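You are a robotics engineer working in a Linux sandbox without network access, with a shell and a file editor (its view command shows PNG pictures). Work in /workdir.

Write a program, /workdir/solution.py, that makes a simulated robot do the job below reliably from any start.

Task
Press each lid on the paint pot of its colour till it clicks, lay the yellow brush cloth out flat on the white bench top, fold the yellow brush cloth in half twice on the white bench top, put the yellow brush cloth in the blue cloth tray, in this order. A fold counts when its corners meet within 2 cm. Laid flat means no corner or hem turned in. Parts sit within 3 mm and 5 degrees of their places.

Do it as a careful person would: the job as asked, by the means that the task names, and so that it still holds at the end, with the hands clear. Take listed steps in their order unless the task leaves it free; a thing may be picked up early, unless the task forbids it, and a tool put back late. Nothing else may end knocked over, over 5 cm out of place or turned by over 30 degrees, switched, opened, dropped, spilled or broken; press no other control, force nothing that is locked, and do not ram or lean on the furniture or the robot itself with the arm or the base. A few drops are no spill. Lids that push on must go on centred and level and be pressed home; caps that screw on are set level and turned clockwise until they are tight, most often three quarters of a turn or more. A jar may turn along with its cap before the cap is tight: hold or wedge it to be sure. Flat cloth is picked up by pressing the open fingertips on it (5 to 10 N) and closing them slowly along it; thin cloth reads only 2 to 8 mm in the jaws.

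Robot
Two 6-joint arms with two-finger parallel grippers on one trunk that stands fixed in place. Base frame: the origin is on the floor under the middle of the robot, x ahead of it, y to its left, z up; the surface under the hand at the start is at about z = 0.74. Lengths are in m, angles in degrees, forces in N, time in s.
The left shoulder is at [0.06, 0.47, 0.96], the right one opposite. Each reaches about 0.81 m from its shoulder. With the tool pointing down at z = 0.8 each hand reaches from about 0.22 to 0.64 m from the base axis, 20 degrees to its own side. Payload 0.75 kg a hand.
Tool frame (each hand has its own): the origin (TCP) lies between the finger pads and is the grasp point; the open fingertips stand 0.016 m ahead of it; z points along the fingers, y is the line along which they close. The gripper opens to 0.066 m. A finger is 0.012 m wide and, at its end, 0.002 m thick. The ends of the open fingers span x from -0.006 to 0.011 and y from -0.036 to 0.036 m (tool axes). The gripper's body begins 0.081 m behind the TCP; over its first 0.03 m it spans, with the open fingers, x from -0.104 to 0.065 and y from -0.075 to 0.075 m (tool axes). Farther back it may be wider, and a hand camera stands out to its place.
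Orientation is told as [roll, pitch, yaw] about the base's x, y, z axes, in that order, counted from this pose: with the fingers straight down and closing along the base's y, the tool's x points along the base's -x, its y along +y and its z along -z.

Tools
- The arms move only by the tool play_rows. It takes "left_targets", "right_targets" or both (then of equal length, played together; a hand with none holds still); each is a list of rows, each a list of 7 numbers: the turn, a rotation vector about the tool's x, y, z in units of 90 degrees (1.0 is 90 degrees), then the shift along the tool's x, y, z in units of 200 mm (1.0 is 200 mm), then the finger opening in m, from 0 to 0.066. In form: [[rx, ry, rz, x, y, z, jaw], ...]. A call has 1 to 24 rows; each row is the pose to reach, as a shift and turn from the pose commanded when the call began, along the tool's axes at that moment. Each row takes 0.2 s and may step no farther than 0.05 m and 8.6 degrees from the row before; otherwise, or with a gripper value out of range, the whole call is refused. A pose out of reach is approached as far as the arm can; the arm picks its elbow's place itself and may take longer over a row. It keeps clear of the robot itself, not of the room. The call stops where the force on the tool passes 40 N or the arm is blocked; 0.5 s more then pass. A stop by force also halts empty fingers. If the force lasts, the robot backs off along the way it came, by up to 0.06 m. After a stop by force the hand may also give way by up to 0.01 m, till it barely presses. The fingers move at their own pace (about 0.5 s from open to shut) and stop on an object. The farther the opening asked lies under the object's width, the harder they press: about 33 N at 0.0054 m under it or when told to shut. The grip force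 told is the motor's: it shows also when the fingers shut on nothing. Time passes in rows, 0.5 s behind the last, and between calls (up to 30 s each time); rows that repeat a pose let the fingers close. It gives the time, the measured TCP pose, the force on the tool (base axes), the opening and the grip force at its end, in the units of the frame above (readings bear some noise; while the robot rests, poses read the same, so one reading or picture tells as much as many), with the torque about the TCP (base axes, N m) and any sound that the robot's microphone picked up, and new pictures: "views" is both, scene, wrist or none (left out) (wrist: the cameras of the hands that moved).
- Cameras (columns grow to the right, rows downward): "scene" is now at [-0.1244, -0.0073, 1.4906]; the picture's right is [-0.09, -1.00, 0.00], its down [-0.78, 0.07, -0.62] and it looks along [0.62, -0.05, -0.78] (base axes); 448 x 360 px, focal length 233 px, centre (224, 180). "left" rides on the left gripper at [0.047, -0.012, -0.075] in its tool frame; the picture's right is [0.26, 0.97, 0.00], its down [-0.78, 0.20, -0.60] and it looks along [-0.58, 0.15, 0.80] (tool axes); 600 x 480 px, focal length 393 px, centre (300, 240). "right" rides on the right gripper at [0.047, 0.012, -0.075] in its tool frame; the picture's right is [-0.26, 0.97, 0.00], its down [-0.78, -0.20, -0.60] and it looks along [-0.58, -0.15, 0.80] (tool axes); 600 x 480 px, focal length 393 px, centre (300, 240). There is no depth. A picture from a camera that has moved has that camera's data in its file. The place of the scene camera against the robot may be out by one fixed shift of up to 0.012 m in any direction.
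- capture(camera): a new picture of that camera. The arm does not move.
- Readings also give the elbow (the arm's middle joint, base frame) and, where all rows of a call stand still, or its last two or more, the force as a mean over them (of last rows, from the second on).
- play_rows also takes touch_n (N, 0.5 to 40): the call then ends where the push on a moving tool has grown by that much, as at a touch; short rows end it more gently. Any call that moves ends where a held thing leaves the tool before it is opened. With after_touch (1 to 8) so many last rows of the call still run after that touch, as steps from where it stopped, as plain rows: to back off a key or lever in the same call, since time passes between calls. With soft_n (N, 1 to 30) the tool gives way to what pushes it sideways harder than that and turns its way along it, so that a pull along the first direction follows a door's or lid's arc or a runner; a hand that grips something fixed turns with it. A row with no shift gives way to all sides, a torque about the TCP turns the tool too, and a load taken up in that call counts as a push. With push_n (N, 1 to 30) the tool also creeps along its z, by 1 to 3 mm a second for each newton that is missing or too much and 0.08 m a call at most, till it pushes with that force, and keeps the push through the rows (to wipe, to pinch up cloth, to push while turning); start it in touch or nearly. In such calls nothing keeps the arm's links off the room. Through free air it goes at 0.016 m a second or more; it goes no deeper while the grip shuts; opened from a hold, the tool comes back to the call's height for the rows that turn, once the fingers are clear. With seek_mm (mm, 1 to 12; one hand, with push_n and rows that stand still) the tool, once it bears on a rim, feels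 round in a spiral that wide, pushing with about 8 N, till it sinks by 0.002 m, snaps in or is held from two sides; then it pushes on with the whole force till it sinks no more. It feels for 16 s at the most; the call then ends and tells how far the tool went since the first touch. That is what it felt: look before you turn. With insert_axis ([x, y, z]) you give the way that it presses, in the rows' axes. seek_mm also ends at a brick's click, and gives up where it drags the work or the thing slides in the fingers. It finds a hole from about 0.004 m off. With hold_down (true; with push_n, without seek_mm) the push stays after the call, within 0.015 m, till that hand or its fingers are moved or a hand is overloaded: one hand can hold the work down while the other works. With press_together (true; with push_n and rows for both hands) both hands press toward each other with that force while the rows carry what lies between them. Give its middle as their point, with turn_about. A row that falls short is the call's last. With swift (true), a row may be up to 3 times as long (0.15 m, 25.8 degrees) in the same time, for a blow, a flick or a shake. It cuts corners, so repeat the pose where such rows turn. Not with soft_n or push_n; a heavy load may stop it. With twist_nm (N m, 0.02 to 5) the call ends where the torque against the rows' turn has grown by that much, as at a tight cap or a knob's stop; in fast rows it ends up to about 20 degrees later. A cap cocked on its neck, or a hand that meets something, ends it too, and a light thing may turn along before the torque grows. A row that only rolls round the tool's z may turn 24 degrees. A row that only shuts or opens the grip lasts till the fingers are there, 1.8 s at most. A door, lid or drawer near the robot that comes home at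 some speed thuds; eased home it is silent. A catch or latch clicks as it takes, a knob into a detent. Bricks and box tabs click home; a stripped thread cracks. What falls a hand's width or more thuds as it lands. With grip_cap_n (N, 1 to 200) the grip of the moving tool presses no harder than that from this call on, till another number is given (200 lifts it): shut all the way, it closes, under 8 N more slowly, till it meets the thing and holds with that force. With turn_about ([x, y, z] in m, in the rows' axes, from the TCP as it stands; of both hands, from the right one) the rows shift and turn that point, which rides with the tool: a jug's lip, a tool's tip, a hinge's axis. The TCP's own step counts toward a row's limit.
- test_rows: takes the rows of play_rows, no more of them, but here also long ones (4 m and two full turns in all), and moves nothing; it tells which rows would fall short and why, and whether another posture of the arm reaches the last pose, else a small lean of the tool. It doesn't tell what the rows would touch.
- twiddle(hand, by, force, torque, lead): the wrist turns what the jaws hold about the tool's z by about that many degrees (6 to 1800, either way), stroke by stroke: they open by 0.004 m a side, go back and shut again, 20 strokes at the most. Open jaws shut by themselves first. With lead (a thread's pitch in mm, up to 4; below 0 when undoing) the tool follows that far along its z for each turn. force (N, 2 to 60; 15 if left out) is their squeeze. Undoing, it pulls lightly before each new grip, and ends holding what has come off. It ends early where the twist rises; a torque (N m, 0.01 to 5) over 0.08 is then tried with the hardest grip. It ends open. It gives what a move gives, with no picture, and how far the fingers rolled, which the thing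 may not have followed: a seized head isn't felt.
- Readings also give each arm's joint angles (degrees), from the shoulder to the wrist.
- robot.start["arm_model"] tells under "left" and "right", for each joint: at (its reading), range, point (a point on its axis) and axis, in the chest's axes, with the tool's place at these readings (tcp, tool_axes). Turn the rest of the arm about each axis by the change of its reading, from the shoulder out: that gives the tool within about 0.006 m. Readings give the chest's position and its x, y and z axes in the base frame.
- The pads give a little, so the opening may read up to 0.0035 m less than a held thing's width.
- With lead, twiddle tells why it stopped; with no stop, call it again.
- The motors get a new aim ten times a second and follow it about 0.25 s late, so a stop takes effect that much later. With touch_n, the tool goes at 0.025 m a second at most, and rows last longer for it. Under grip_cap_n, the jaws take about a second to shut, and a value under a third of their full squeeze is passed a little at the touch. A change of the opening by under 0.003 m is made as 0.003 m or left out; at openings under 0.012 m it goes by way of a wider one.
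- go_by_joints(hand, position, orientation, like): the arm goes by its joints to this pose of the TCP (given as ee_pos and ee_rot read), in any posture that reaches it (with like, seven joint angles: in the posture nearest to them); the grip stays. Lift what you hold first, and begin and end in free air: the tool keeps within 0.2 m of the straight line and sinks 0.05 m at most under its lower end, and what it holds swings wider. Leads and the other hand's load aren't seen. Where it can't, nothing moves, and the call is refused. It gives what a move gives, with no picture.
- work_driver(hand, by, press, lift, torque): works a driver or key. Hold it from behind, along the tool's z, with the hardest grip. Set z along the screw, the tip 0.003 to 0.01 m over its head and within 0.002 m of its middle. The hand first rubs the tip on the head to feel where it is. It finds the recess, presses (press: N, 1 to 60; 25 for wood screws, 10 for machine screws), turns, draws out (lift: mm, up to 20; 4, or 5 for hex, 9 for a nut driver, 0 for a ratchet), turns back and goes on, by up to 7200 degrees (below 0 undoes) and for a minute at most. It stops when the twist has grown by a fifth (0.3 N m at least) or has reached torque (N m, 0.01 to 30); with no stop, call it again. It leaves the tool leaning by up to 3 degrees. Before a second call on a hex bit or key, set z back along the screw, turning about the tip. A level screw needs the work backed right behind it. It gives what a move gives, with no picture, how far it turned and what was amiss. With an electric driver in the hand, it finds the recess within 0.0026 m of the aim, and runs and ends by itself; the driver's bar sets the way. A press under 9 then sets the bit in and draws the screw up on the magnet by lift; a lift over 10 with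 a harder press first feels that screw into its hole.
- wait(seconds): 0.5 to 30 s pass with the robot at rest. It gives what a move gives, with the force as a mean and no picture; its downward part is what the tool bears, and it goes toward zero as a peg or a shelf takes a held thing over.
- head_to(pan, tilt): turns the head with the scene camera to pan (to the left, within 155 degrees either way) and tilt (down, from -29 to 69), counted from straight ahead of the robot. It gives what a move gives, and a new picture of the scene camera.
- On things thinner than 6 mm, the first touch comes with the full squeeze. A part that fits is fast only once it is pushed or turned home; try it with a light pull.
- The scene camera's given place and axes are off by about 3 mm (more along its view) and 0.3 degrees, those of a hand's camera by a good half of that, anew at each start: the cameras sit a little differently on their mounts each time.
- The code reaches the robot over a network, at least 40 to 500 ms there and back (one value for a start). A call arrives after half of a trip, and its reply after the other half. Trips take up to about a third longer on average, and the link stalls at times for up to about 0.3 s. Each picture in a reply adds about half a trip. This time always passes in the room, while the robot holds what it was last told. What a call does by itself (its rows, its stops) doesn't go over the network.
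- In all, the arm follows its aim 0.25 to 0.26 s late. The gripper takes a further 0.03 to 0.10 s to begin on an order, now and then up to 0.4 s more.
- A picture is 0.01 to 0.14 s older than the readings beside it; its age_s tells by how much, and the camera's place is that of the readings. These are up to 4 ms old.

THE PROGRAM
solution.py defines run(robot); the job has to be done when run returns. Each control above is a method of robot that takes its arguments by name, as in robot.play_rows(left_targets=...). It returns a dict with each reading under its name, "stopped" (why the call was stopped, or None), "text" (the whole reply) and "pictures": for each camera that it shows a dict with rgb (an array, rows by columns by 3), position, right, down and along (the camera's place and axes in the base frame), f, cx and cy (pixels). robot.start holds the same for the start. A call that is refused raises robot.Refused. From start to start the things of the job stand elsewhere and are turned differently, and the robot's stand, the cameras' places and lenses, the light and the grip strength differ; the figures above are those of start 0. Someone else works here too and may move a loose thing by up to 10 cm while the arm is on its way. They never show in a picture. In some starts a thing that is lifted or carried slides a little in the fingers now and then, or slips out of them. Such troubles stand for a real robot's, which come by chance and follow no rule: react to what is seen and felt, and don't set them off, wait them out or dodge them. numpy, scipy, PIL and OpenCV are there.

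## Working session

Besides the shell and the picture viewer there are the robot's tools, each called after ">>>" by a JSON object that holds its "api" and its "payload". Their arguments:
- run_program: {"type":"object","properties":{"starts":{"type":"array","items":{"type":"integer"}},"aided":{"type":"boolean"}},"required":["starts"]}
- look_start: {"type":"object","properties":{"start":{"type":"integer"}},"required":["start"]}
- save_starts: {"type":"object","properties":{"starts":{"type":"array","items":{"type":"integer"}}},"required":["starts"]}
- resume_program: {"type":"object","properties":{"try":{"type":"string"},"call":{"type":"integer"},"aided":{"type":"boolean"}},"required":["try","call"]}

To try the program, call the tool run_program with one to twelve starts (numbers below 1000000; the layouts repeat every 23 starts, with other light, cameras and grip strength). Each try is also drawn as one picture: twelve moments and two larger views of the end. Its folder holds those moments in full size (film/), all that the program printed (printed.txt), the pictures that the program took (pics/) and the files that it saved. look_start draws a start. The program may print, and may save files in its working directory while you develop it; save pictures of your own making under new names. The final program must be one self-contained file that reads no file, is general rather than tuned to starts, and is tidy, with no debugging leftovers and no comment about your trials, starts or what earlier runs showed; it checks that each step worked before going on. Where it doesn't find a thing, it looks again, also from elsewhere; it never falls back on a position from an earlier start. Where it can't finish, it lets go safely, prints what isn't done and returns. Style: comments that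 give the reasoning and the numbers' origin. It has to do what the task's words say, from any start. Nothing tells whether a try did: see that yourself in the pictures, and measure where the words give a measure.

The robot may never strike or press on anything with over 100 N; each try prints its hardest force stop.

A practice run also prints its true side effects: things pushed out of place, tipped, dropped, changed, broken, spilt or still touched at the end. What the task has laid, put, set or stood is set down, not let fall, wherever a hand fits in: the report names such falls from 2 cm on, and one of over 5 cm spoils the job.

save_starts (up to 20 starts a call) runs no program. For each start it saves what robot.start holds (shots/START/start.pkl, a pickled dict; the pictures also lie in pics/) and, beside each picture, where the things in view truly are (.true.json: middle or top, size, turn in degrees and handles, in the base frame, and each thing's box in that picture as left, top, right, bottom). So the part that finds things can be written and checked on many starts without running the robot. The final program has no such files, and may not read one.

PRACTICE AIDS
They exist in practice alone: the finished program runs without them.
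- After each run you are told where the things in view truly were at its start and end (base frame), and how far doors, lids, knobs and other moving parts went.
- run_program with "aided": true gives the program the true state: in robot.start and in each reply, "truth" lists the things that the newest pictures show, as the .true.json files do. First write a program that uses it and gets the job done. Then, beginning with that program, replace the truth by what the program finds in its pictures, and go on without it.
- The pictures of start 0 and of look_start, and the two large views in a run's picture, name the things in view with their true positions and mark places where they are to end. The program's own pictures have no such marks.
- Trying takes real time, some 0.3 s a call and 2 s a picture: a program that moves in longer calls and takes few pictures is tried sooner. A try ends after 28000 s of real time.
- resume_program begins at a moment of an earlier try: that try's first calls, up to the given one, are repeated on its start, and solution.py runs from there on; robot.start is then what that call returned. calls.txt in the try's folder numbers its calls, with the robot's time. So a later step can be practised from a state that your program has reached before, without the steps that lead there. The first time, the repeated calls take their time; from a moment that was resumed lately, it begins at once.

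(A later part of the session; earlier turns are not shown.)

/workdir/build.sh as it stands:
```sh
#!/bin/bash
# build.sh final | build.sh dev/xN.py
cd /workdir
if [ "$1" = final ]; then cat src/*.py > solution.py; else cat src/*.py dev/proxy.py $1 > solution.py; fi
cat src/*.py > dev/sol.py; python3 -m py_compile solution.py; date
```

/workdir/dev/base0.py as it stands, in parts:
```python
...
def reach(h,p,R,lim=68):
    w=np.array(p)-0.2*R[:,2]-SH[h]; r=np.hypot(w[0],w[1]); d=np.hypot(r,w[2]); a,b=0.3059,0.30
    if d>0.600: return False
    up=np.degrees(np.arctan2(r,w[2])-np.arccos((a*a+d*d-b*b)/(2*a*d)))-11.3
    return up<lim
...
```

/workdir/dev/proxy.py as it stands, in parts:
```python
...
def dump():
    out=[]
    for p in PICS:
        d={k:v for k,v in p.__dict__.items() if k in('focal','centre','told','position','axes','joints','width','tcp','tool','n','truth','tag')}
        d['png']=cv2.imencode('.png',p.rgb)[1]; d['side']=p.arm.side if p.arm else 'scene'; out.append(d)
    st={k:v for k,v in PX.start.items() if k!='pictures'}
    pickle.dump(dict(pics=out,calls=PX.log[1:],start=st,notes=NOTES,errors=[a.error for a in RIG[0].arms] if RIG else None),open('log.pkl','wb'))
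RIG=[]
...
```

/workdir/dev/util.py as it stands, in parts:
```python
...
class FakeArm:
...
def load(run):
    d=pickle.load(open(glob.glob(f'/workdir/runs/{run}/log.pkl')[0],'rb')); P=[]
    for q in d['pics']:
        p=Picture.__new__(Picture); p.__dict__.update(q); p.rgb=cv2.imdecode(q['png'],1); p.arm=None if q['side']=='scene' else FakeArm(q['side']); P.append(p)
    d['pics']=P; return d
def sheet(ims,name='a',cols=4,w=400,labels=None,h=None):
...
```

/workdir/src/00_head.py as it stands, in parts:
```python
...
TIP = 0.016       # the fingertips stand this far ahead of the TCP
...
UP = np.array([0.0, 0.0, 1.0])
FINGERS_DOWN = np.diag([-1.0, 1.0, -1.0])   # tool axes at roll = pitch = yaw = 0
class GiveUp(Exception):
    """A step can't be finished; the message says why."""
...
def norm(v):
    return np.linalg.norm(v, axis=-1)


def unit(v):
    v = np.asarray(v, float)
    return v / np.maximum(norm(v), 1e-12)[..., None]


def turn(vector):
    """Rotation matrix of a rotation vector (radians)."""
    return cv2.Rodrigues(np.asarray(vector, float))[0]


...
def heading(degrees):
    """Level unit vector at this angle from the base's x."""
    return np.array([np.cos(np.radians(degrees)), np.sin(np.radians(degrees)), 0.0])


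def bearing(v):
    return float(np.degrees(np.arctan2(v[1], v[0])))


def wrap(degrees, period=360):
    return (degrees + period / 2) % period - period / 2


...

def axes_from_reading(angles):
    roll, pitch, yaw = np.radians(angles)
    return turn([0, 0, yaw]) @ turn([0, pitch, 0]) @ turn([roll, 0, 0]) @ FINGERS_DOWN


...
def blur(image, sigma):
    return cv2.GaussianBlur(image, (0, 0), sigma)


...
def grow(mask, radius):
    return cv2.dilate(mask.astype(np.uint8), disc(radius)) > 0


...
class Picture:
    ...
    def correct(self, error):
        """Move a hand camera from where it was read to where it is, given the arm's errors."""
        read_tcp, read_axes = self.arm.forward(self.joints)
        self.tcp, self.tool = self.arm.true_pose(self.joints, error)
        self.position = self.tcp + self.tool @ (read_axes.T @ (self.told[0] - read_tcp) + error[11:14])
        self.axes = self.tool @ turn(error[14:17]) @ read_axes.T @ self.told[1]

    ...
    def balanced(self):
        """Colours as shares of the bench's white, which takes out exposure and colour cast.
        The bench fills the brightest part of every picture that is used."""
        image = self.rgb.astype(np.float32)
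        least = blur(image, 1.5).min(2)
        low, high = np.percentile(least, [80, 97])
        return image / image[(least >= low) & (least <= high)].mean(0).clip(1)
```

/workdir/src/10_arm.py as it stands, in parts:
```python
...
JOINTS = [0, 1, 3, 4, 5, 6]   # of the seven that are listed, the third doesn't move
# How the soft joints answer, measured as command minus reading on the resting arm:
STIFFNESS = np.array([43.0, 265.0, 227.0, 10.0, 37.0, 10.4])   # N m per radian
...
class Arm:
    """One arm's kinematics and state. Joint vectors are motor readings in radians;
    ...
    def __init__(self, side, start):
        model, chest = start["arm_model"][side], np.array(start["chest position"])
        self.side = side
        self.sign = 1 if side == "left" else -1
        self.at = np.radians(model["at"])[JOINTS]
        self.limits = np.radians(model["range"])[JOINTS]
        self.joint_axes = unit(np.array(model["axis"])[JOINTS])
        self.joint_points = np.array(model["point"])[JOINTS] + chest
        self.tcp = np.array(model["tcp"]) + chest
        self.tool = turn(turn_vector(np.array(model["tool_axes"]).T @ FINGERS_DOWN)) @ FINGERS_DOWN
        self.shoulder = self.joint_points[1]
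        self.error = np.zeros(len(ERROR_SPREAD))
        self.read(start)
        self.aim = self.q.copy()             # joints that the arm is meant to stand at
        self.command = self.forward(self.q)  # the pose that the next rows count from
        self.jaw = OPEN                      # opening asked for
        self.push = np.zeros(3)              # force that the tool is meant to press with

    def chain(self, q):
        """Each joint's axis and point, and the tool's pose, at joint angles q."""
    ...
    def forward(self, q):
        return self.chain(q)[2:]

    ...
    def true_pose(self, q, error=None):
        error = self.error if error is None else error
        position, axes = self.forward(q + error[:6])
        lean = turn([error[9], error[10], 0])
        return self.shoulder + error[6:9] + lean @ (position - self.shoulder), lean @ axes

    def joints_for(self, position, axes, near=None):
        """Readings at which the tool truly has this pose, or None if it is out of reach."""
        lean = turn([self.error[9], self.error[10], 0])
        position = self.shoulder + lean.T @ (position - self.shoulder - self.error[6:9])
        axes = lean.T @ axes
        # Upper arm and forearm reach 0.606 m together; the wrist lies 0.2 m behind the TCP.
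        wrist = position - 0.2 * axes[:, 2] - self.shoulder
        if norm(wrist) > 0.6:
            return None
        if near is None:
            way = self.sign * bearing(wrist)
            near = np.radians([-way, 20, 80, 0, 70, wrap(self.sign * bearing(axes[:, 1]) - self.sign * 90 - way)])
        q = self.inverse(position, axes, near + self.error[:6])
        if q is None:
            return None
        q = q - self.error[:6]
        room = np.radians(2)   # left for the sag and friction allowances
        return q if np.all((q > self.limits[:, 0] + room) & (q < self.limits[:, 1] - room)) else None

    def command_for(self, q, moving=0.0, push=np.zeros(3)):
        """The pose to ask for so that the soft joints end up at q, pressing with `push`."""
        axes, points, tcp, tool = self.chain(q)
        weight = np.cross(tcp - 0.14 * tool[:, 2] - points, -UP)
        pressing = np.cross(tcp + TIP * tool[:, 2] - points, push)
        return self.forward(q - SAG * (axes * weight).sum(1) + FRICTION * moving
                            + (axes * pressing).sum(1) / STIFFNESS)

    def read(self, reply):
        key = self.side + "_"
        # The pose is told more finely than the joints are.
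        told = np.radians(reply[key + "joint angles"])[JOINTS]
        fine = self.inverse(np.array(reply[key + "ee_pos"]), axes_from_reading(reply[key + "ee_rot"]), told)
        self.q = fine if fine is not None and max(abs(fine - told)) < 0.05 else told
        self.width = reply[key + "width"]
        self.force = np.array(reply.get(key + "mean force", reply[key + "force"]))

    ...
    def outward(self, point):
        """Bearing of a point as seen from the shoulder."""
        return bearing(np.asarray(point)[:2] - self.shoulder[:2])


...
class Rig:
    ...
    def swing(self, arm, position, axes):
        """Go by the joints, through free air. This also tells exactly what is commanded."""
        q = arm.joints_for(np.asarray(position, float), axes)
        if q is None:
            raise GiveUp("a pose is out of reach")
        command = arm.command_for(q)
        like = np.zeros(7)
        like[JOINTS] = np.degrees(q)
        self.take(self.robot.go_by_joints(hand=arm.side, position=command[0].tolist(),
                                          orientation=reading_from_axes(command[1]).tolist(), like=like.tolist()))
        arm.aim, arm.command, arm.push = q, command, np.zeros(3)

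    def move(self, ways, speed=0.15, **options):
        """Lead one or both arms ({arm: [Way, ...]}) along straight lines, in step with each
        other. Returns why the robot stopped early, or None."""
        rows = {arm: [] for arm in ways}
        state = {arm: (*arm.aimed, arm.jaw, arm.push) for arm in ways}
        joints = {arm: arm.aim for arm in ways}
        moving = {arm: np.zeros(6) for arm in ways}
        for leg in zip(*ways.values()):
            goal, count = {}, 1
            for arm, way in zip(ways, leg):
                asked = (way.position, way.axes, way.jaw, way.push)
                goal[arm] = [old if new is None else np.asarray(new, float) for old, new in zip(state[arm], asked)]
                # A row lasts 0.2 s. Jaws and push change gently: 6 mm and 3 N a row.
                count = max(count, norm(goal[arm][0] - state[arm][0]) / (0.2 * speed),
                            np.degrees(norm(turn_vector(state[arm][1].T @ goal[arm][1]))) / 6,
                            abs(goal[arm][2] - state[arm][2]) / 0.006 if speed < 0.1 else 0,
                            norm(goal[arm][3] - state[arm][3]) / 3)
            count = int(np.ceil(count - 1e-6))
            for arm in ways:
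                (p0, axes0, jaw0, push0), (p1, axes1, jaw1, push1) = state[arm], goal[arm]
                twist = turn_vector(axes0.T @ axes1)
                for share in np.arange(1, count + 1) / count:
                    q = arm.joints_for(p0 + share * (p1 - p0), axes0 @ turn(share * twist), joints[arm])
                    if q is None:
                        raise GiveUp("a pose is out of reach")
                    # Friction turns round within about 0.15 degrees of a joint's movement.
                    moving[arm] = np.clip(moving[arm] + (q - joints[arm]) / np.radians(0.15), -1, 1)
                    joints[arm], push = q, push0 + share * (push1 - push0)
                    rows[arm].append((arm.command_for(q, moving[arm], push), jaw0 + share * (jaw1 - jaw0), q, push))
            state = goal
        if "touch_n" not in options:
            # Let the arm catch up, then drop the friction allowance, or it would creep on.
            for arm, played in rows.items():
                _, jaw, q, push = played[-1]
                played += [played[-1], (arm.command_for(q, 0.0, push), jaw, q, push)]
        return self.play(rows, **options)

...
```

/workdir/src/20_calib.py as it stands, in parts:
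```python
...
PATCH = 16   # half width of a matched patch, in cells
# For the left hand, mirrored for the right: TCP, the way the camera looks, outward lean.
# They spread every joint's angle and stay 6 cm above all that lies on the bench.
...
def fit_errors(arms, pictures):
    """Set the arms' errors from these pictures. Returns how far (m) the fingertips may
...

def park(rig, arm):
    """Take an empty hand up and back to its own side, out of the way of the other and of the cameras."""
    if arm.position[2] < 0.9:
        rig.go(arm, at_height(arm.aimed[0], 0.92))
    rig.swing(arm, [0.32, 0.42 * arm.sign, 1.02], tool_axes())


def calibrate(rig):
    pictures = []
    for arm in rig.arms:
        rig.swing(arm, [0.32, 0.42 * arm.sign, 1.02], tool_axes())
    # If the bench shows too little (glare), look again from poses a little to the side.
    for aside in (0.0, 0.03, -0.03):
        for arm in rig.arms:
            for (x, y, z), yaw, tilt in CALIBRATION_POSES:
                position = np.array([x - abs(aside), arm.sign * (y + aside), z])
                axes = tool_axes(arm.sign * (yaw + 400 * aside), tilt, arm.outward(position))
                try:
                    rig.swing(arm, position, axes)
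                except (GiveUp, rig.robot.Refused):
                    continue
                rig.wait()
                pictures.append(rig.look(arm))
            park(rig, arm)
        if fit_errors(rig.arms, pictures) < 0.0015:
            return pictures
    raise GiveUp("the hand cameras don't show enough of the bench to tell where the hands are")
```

View /workdir/dev/a.png

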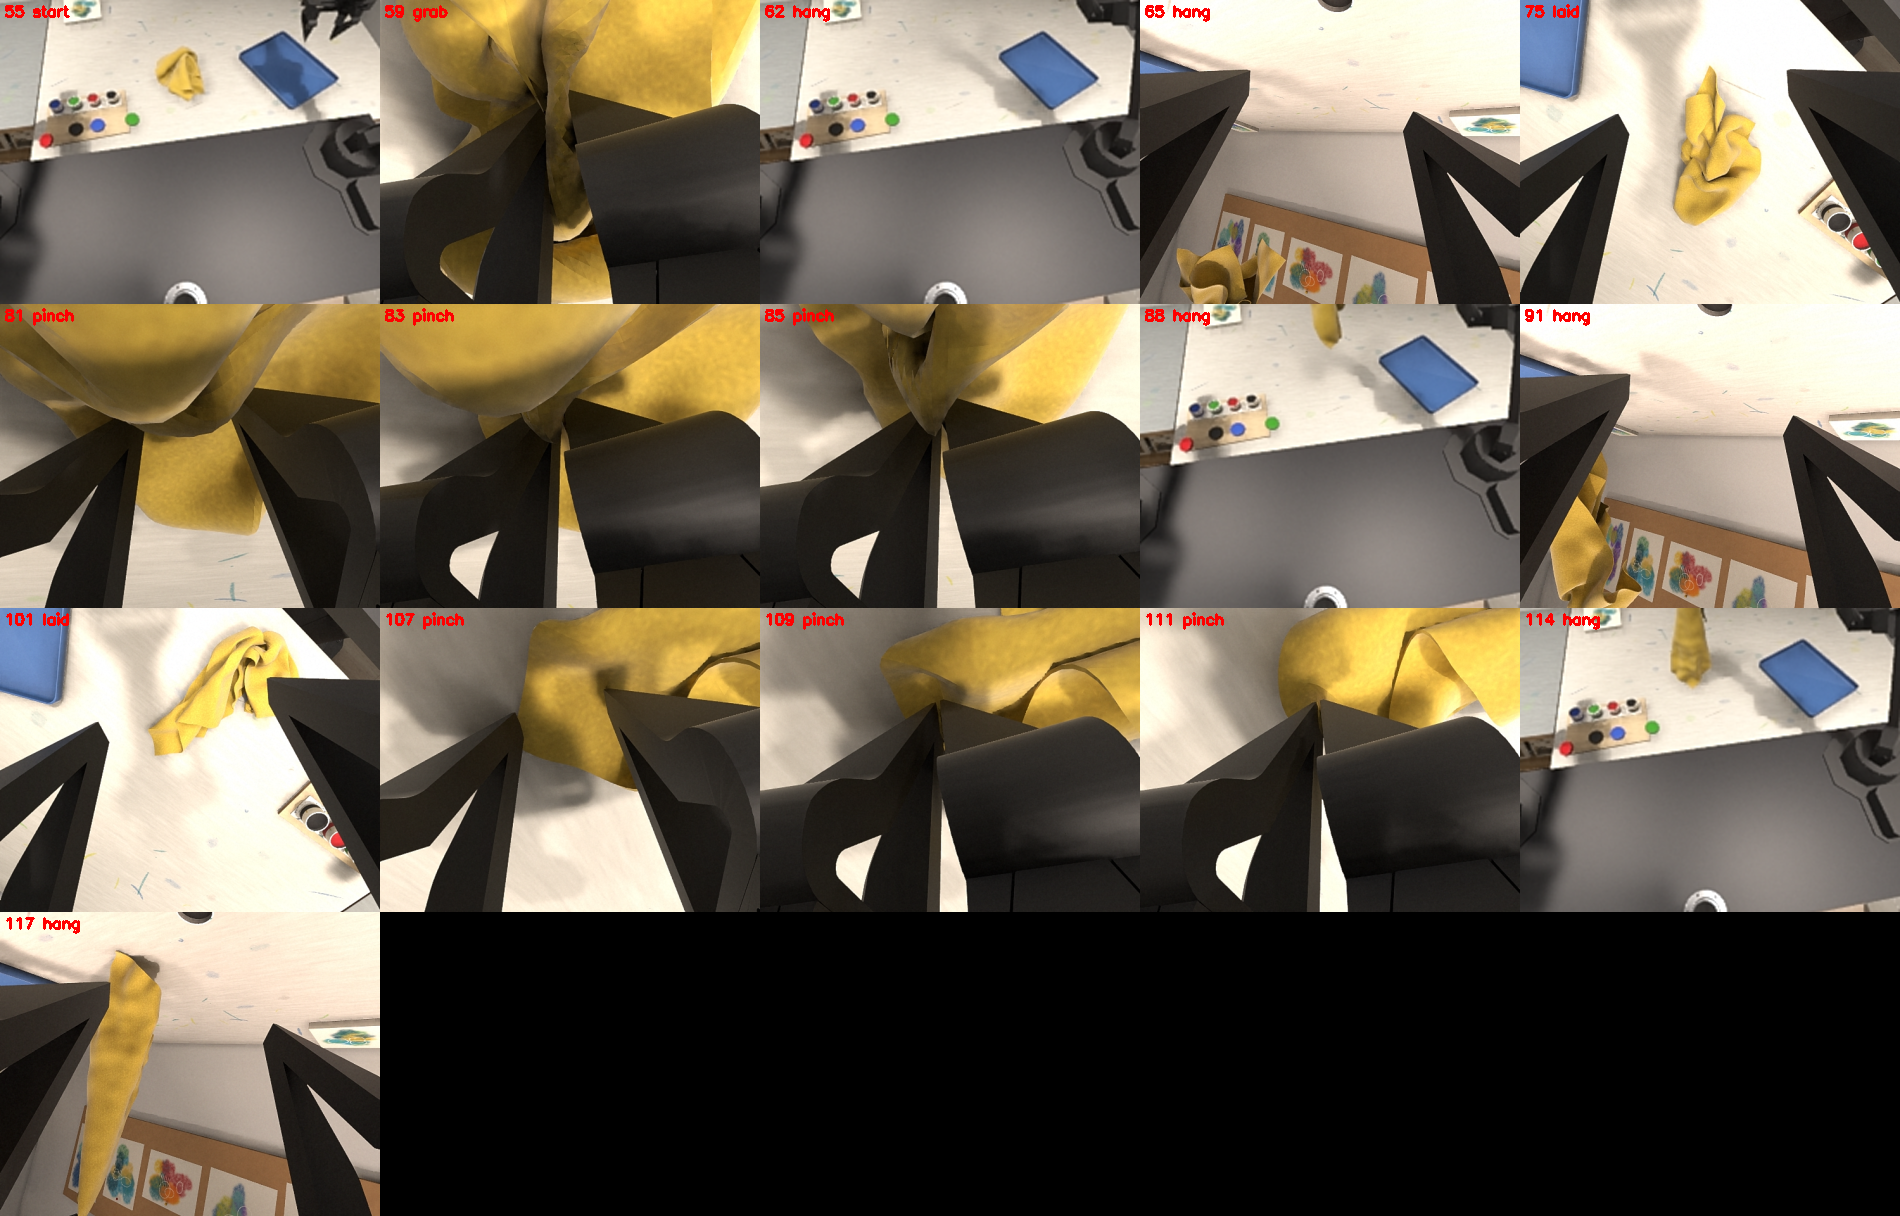

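```bash
cd /workdir
python3 - <<'EOF'
s=open('src/00_head.py').read()
s=s.replace('''def axes_from_reading(''','''def lean_and_yaw(axes):
    """Split tool axes into the level rotation vector that leans the fingers, and the yaw."""
    across = np.cross(-UP, axes[:, 2])
    lean = unit(across) * np.arctan2(norm(across), -axes[2, 2])
    return lean, bearing(-(turn(-lean) @ axes)[:, 0])


def axes_from_reading(''')
s=s.replace('''        read_tcp, read_axes = self.arm.forward(self.joints)
        self.tcp, self.tool = self.arm.true_pose(self.joints, error)
        self.position = self.tcp + self.tool @ (read_axes.T @ (self.told[0] - read_tcp) + error[11:14])
''','''        read_tcp, read_axes = self.arm.forward(self.joints)
        self.tip, self.tool = self.arm.true_pose(self.joints, error)
        self.position = self.tip + self.tool @ (read_axes.T @ (self.told[0] - read_tcp) + error[11:14] - TIP * UP)
''')
s=s.replace('''        return image / image[(least >= low) & (least <= high)].mean(0).clip(1)
''','''        return image / image[(least >= low) & (least <= high)].mean(0).clip(1)

    def tinted(self):
        """Colours freed of the camera's cast alone; this also serves where no bench is in view."""
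        if self.arm is None:
            return self.balanced()
        return self.rgb.astype(np.float32) / self.arm.white
''')
open('src/00_head.py','w').write(s)
s=open('src/10_arm.py').read()
s=s.replace("""poses are true ones unless they come from forward().\"\"\"""","""poses are true ones, of the point between the fingertips, unless they come from forward().\"\"\"""")
s=s.replace("""        self.push = np.zeros(3)              # force that the tool is meant to press with
""","""        self.push = np.zeros(3)              # force that the tool is meant to press with
        self.white = self.fingers = None     # its camera's white, and the pixels of the open fingers
""")
s=s.replace("""        return self.shoulder + error[6:9] + lean @ (position - self.shoulder), lean @ axes
""","""        return self.shoulder + error[6:9] + lean @ (position + TIP * axes[:, 2] - self.shoulder), lean @ axes
""")
s=s.replace("""        axes = lean.T @ axes
        # Upper arm and forearm reach 0.606 m together; the wrist lies 0.2 m behind the TCP.
        wrist = position - 0.2 * axes[:, 2] - self.shoulder
        if norm(wrist) > 0.6:
            return None
""","""        axes = lean.T @ axes
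        position = position - TIP * axes[:, 2]
        wrist = position - HAND * axes[:, 2] - self.shoulder
        if norm(wrist) > UPPER_ARM + FOREARM - 0.004:
            return None
""")
s=s.replace("""# How the soft joints""","""UPPER_ARM, FOREARM, HAND = 0.306, 0.3, 0.2   # lengths from arm_model; the hand's is wrist to TCP
# How the soft joints""")
s=s.replace('''    def command_for(''','''    def reaches(self, position, fingers):
        """Whether the tips can be at `position` with the fingers along these directions, short of a
        straight elbow and with the upper arm within 77 degrees of upright (its stop is at 81)."""
        wrist = position - (HAND + TIP) * fingers - self.shoulder - self.error[6:9]
        span = norm(wrist)
        bend = np.arccos(np.clip((UPPER_ARM ** 2 + span ** 2 - FOREARM ** 2) / (2 * UPPER_ARM * span), -1, 1))
        return (span < 0.595) & (np.arctan2(norm(wrist[..., :2]), wrist[..., 2]) - bend < np.radians(77))

    def leaned_to_reach(self, position, axes):
        """`axes` leaned outward by the least that brings `position` within reach, or None."""
        pivot, fingers = heading(self.outward(position) - 90), axes[:, 2]
        angles = np.radians(np.arange(0, 90, 0.5))[:, None]
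        leaned = (fingers * np.cos(angles) + np.cross(pivot, fingers) * np.sin(angles)
                  + pivot * (pivot @ fingers) * (1 - np.cos(angles)))
        fine = self.reaches(position, leaned)
        return turn(pivot * angles[fine.argmax()]) @ axes if fine.any() else None

    def command_for(''')
a=s.index('    def move(self'); b=s.index('        if "touch_n" not in options')
s=s[:a]+'''    def move(self, ways, speed=0.15, **options):
        """Lead one or both arms ({arm: [Way, ...]}) along straight lines, in step with each
        other; a hand leans outward where it must to reach. Returns why the robot stopped
        early, or None."""
        rows = {arm: [] for arm in ways}
        joints = {arm: arm.aim for arm in ways}
        moving = {arm: np.zeros(6) for arm in ways}
        state = {arm: arm.as_numbers(*arm.aimed, arm.jaw, arm.push) for arm in ways}
        for leg in zip(*ways.values()):
            goal = {arm: arm.as_numbers(way.position, way.axes, way.jaw, way.push, state[arm])
                    for arm, way in zip(ways, leg)}
            change = np.abs([goal[arm] - state[arm] for arm in ways])
            # A row lasts 0.2 s. It turns by 6 degrees and adds 3 N at most; in slow moves the
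            # jaws go 6 mm a row.
            count = int(np.ceil(max(norm(change[:, :3]).max() / (0.2 * speed), norm(change[:, 3:7]).max() / 0.105,
                                    change[:, 7].max() / 0.006 * (speed < 0.1), change[:, 8:].max() / 3, 0.5)))
            for arm in ways:
                for now in np.linspace(state[arm], goal[arm], count + 1)[1:]:
                    axes = arm.leaned_to_reach(now[:3], turn(now[3:6]) @ turn(now[6] * UP) @ FINGERS_DOWN)
                    q = None if axes is None else arm.joints_for(now[:3], axes, joints[arm])
                    if q is None:
                        raise GiveUp("a pose is out of reach")
                    # Friction turns round within about 0.15 degrees of a joint's movement.
                    moving[arm] = np.clip(moving[arm] + (q - joints[arm]) / np.radians(0.15), -1, 1)
                    joints[arm] = q
                    rows[arm].append((arm.command_for(q, moving[arm], now[8:]), now[7], q, now[8:]))
            state = goal
'''+s[b:]
s=s.replace('''    def read(self, reply):''','''    def as_numbers(self, position, axes, jaw, push, before=None):
        """Position (3), lean (3), yaw, jaw and push (3) in one vector that can be interpolated.
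        The yaw is kept within half a turn of the arm's own bearing, as the wrist's roll is."""
        numbers = np.zeros(11) if before is None else before.copy()
        for part, value in ((slice(0, 3), position), (7, jaw), (slice(8, 11), push)):
            if value is not None:
                numbers[part] = value
        if axes is not None:
            numbers[3:6], yaw = lean_and_yaw(axes)
            numbers[6] = np.radians(self.outward(numbers) + wrap(yaw - self.outward(numbers)))
        return numbers

    def read(self, reply):''')
s=s.replace('''        q = arm.joints_for(np.asarray(position, float), axes)
        if q is None:''','''        position = np.asarray(position, float)
        axes = arm.leaned_to_reach(position, axes)
        q = None if axes is None else arm.joints_for(position, axes)
        if q is None:''')
open('src/10_arm.py','w').write(s)
s=open('src/20_calib.py').read()
s=s.replace("TCP, the way","fingertips, the way")
s=s.replace('''        if fit_errors(rig.arms, pictures) < 0.0015:
            return pictures
''','''        if fit_errors(rig.arms, pictures) < 0.0015:
            for arm in rig.arms:
                learn_camera(arm, [picture for picture in pictures if picture.arm is arm])
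            return pictures
''')
s=s.replace('''def park(rig''','''def learn_camera(arm, pictures):
    """The fingers are what stays dark in all pictures; white is the bench where it isn't burnt out."""
    arm.fingers = grow(np.percentile([picture.balanced().max(2) for picture in pictures], 75, axis=0) < 0.5, 5)
    pixels = np.concatenate([picture.rgb[::4, ::4].reshape(-1, 3) for picture in pictures]).astype(np.float32)
    pixels = pixels[(pixels.min(1) > 110) & (pixels.max(1) < 250)]
    arm.white = 255 * np.median(pixels / pixels.max(1, keepdims=True), axis=0)


def park(rig''')
open('src/20_calib.py','w').write(s)
s=open('dev/proxy.py').read()
s=s.replace("'tcp','tool'","'tip','tool'").replace("errors=[a.error for a in RIG[0].arms] if RIG else None","arms={a.side:(a.error,a.white,a.fingers) for a in RIG[0].arms} if RIG else None")
open('dev/proxy.py','w').write(s)
s=open('dev/util.py').read()
s=s.replace("""p.arm=None if q['side']=='scene' else FakeArm(q['side']); P.append(p)""","""p.arm=A.get(q['side']); P.append(p)""").replace("""'rb')); P=[]
""","""'rb')); P=[]; A={s:Arm(s,d['start']) for s in('left','right')}; d['A']=A
    for s,a in A.items():
        if 'arms' in d: a.error,a.white,a.fingers=d['arms'][s]
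        else: a.white=np.array([255,255,255.],np.float32)
""")
open('dev/util.py','w').write(s)
EOF
./build.sh final; cd dev; python3 -c "
from util import *
P=[p for r in ['008_start5','008_start6'] for p in load(r)['pics'] if p.n in (75,102,107,117,81,55)]
ims=[]
for p in P[:10]:
    c=blur(p.tinted(),0.8); y=(c[...,:2].min(2)-c[...,2])/(c.max(2)+.03)
    v=cv2.applyColorMap(np.clip(y*320,0,255).astype(np.uint8),cv2.COLORMAP_JET)[...,::-1].copy(); v[y>.36]//=2
    ims+=[p.rgb,v]
sheet(ims,'a',6,310,h=248)"
```

```text
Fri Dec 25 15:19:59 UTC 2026
```

View /workdir/dev/a.png

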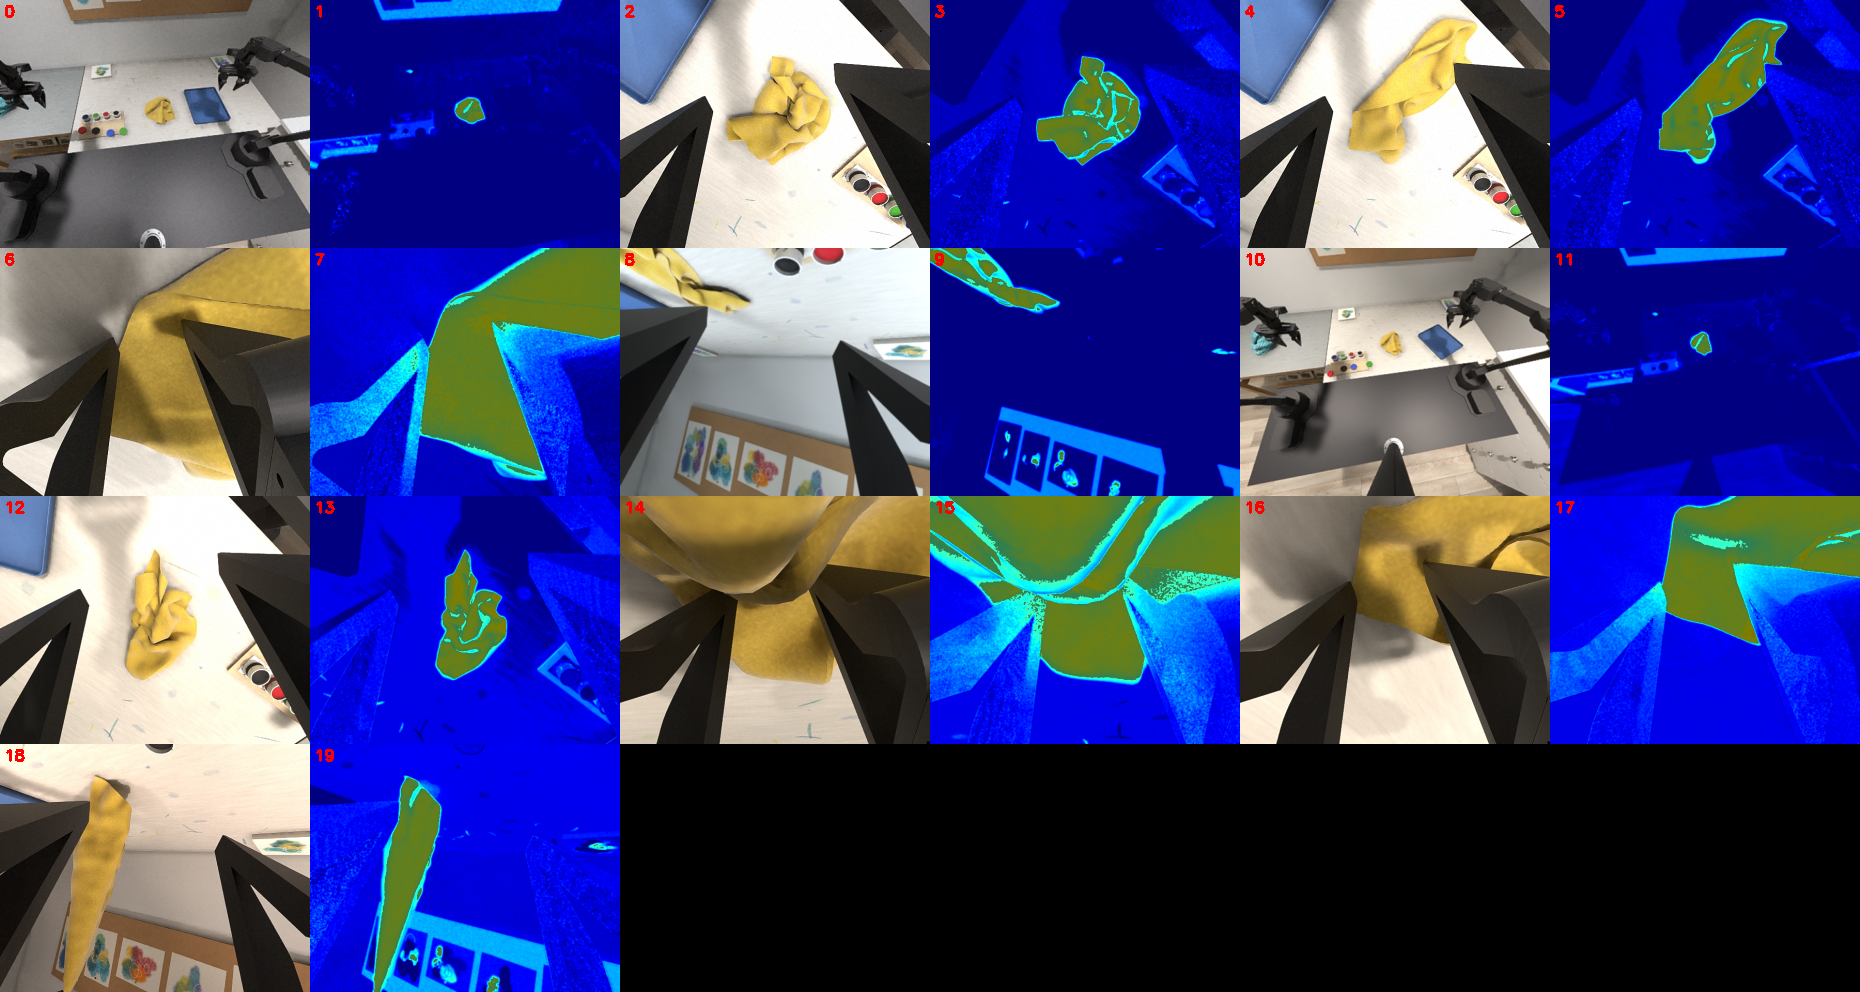

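```bash
cd /workdir; ls; ls src dev runs; cat build.sh; wc -l src/*.py
```

```text
__pycache__
build.sh
dev
pics
runs
shots
solution.py
src
start0
dev:
_x.py
a.png
an1.py
an2.py
an3.py
an4.py
an5.py
ba_006_start1.pkl
ba_006_start14.pkl
ba_006_start8.pkl
base0.py
m0.png
m1.png
m2.png
ortho.py
proxy.py
sol.py
util.py
wleft.png
wright.png
x1.py
x2.py
x3.py
x4.py
x5.py
xc.py

runs:
003_start15
004_start1
005_start1
005_start14
005_start5
006_start1
006_start14
006_start8
007_start1
007_start5
008_start5
008_start6

src:
00_head.py
10_arm.py
20_calib.py
#!/bin/bash
# build.sh final | build.sh dev/xN.py
cd /workdir
if [ "$1" = final ]; then cat src/*.py > solution.py; else cat src/*.py dev/proxy.py $1 > solution.py; fi
cat src/*.py > dev/sol.py; python3 -m py_compile solution.py; date
  177 src/00_head.py
  305 src/10_arm.py
  132 src/20_calib.py
  614 total
```

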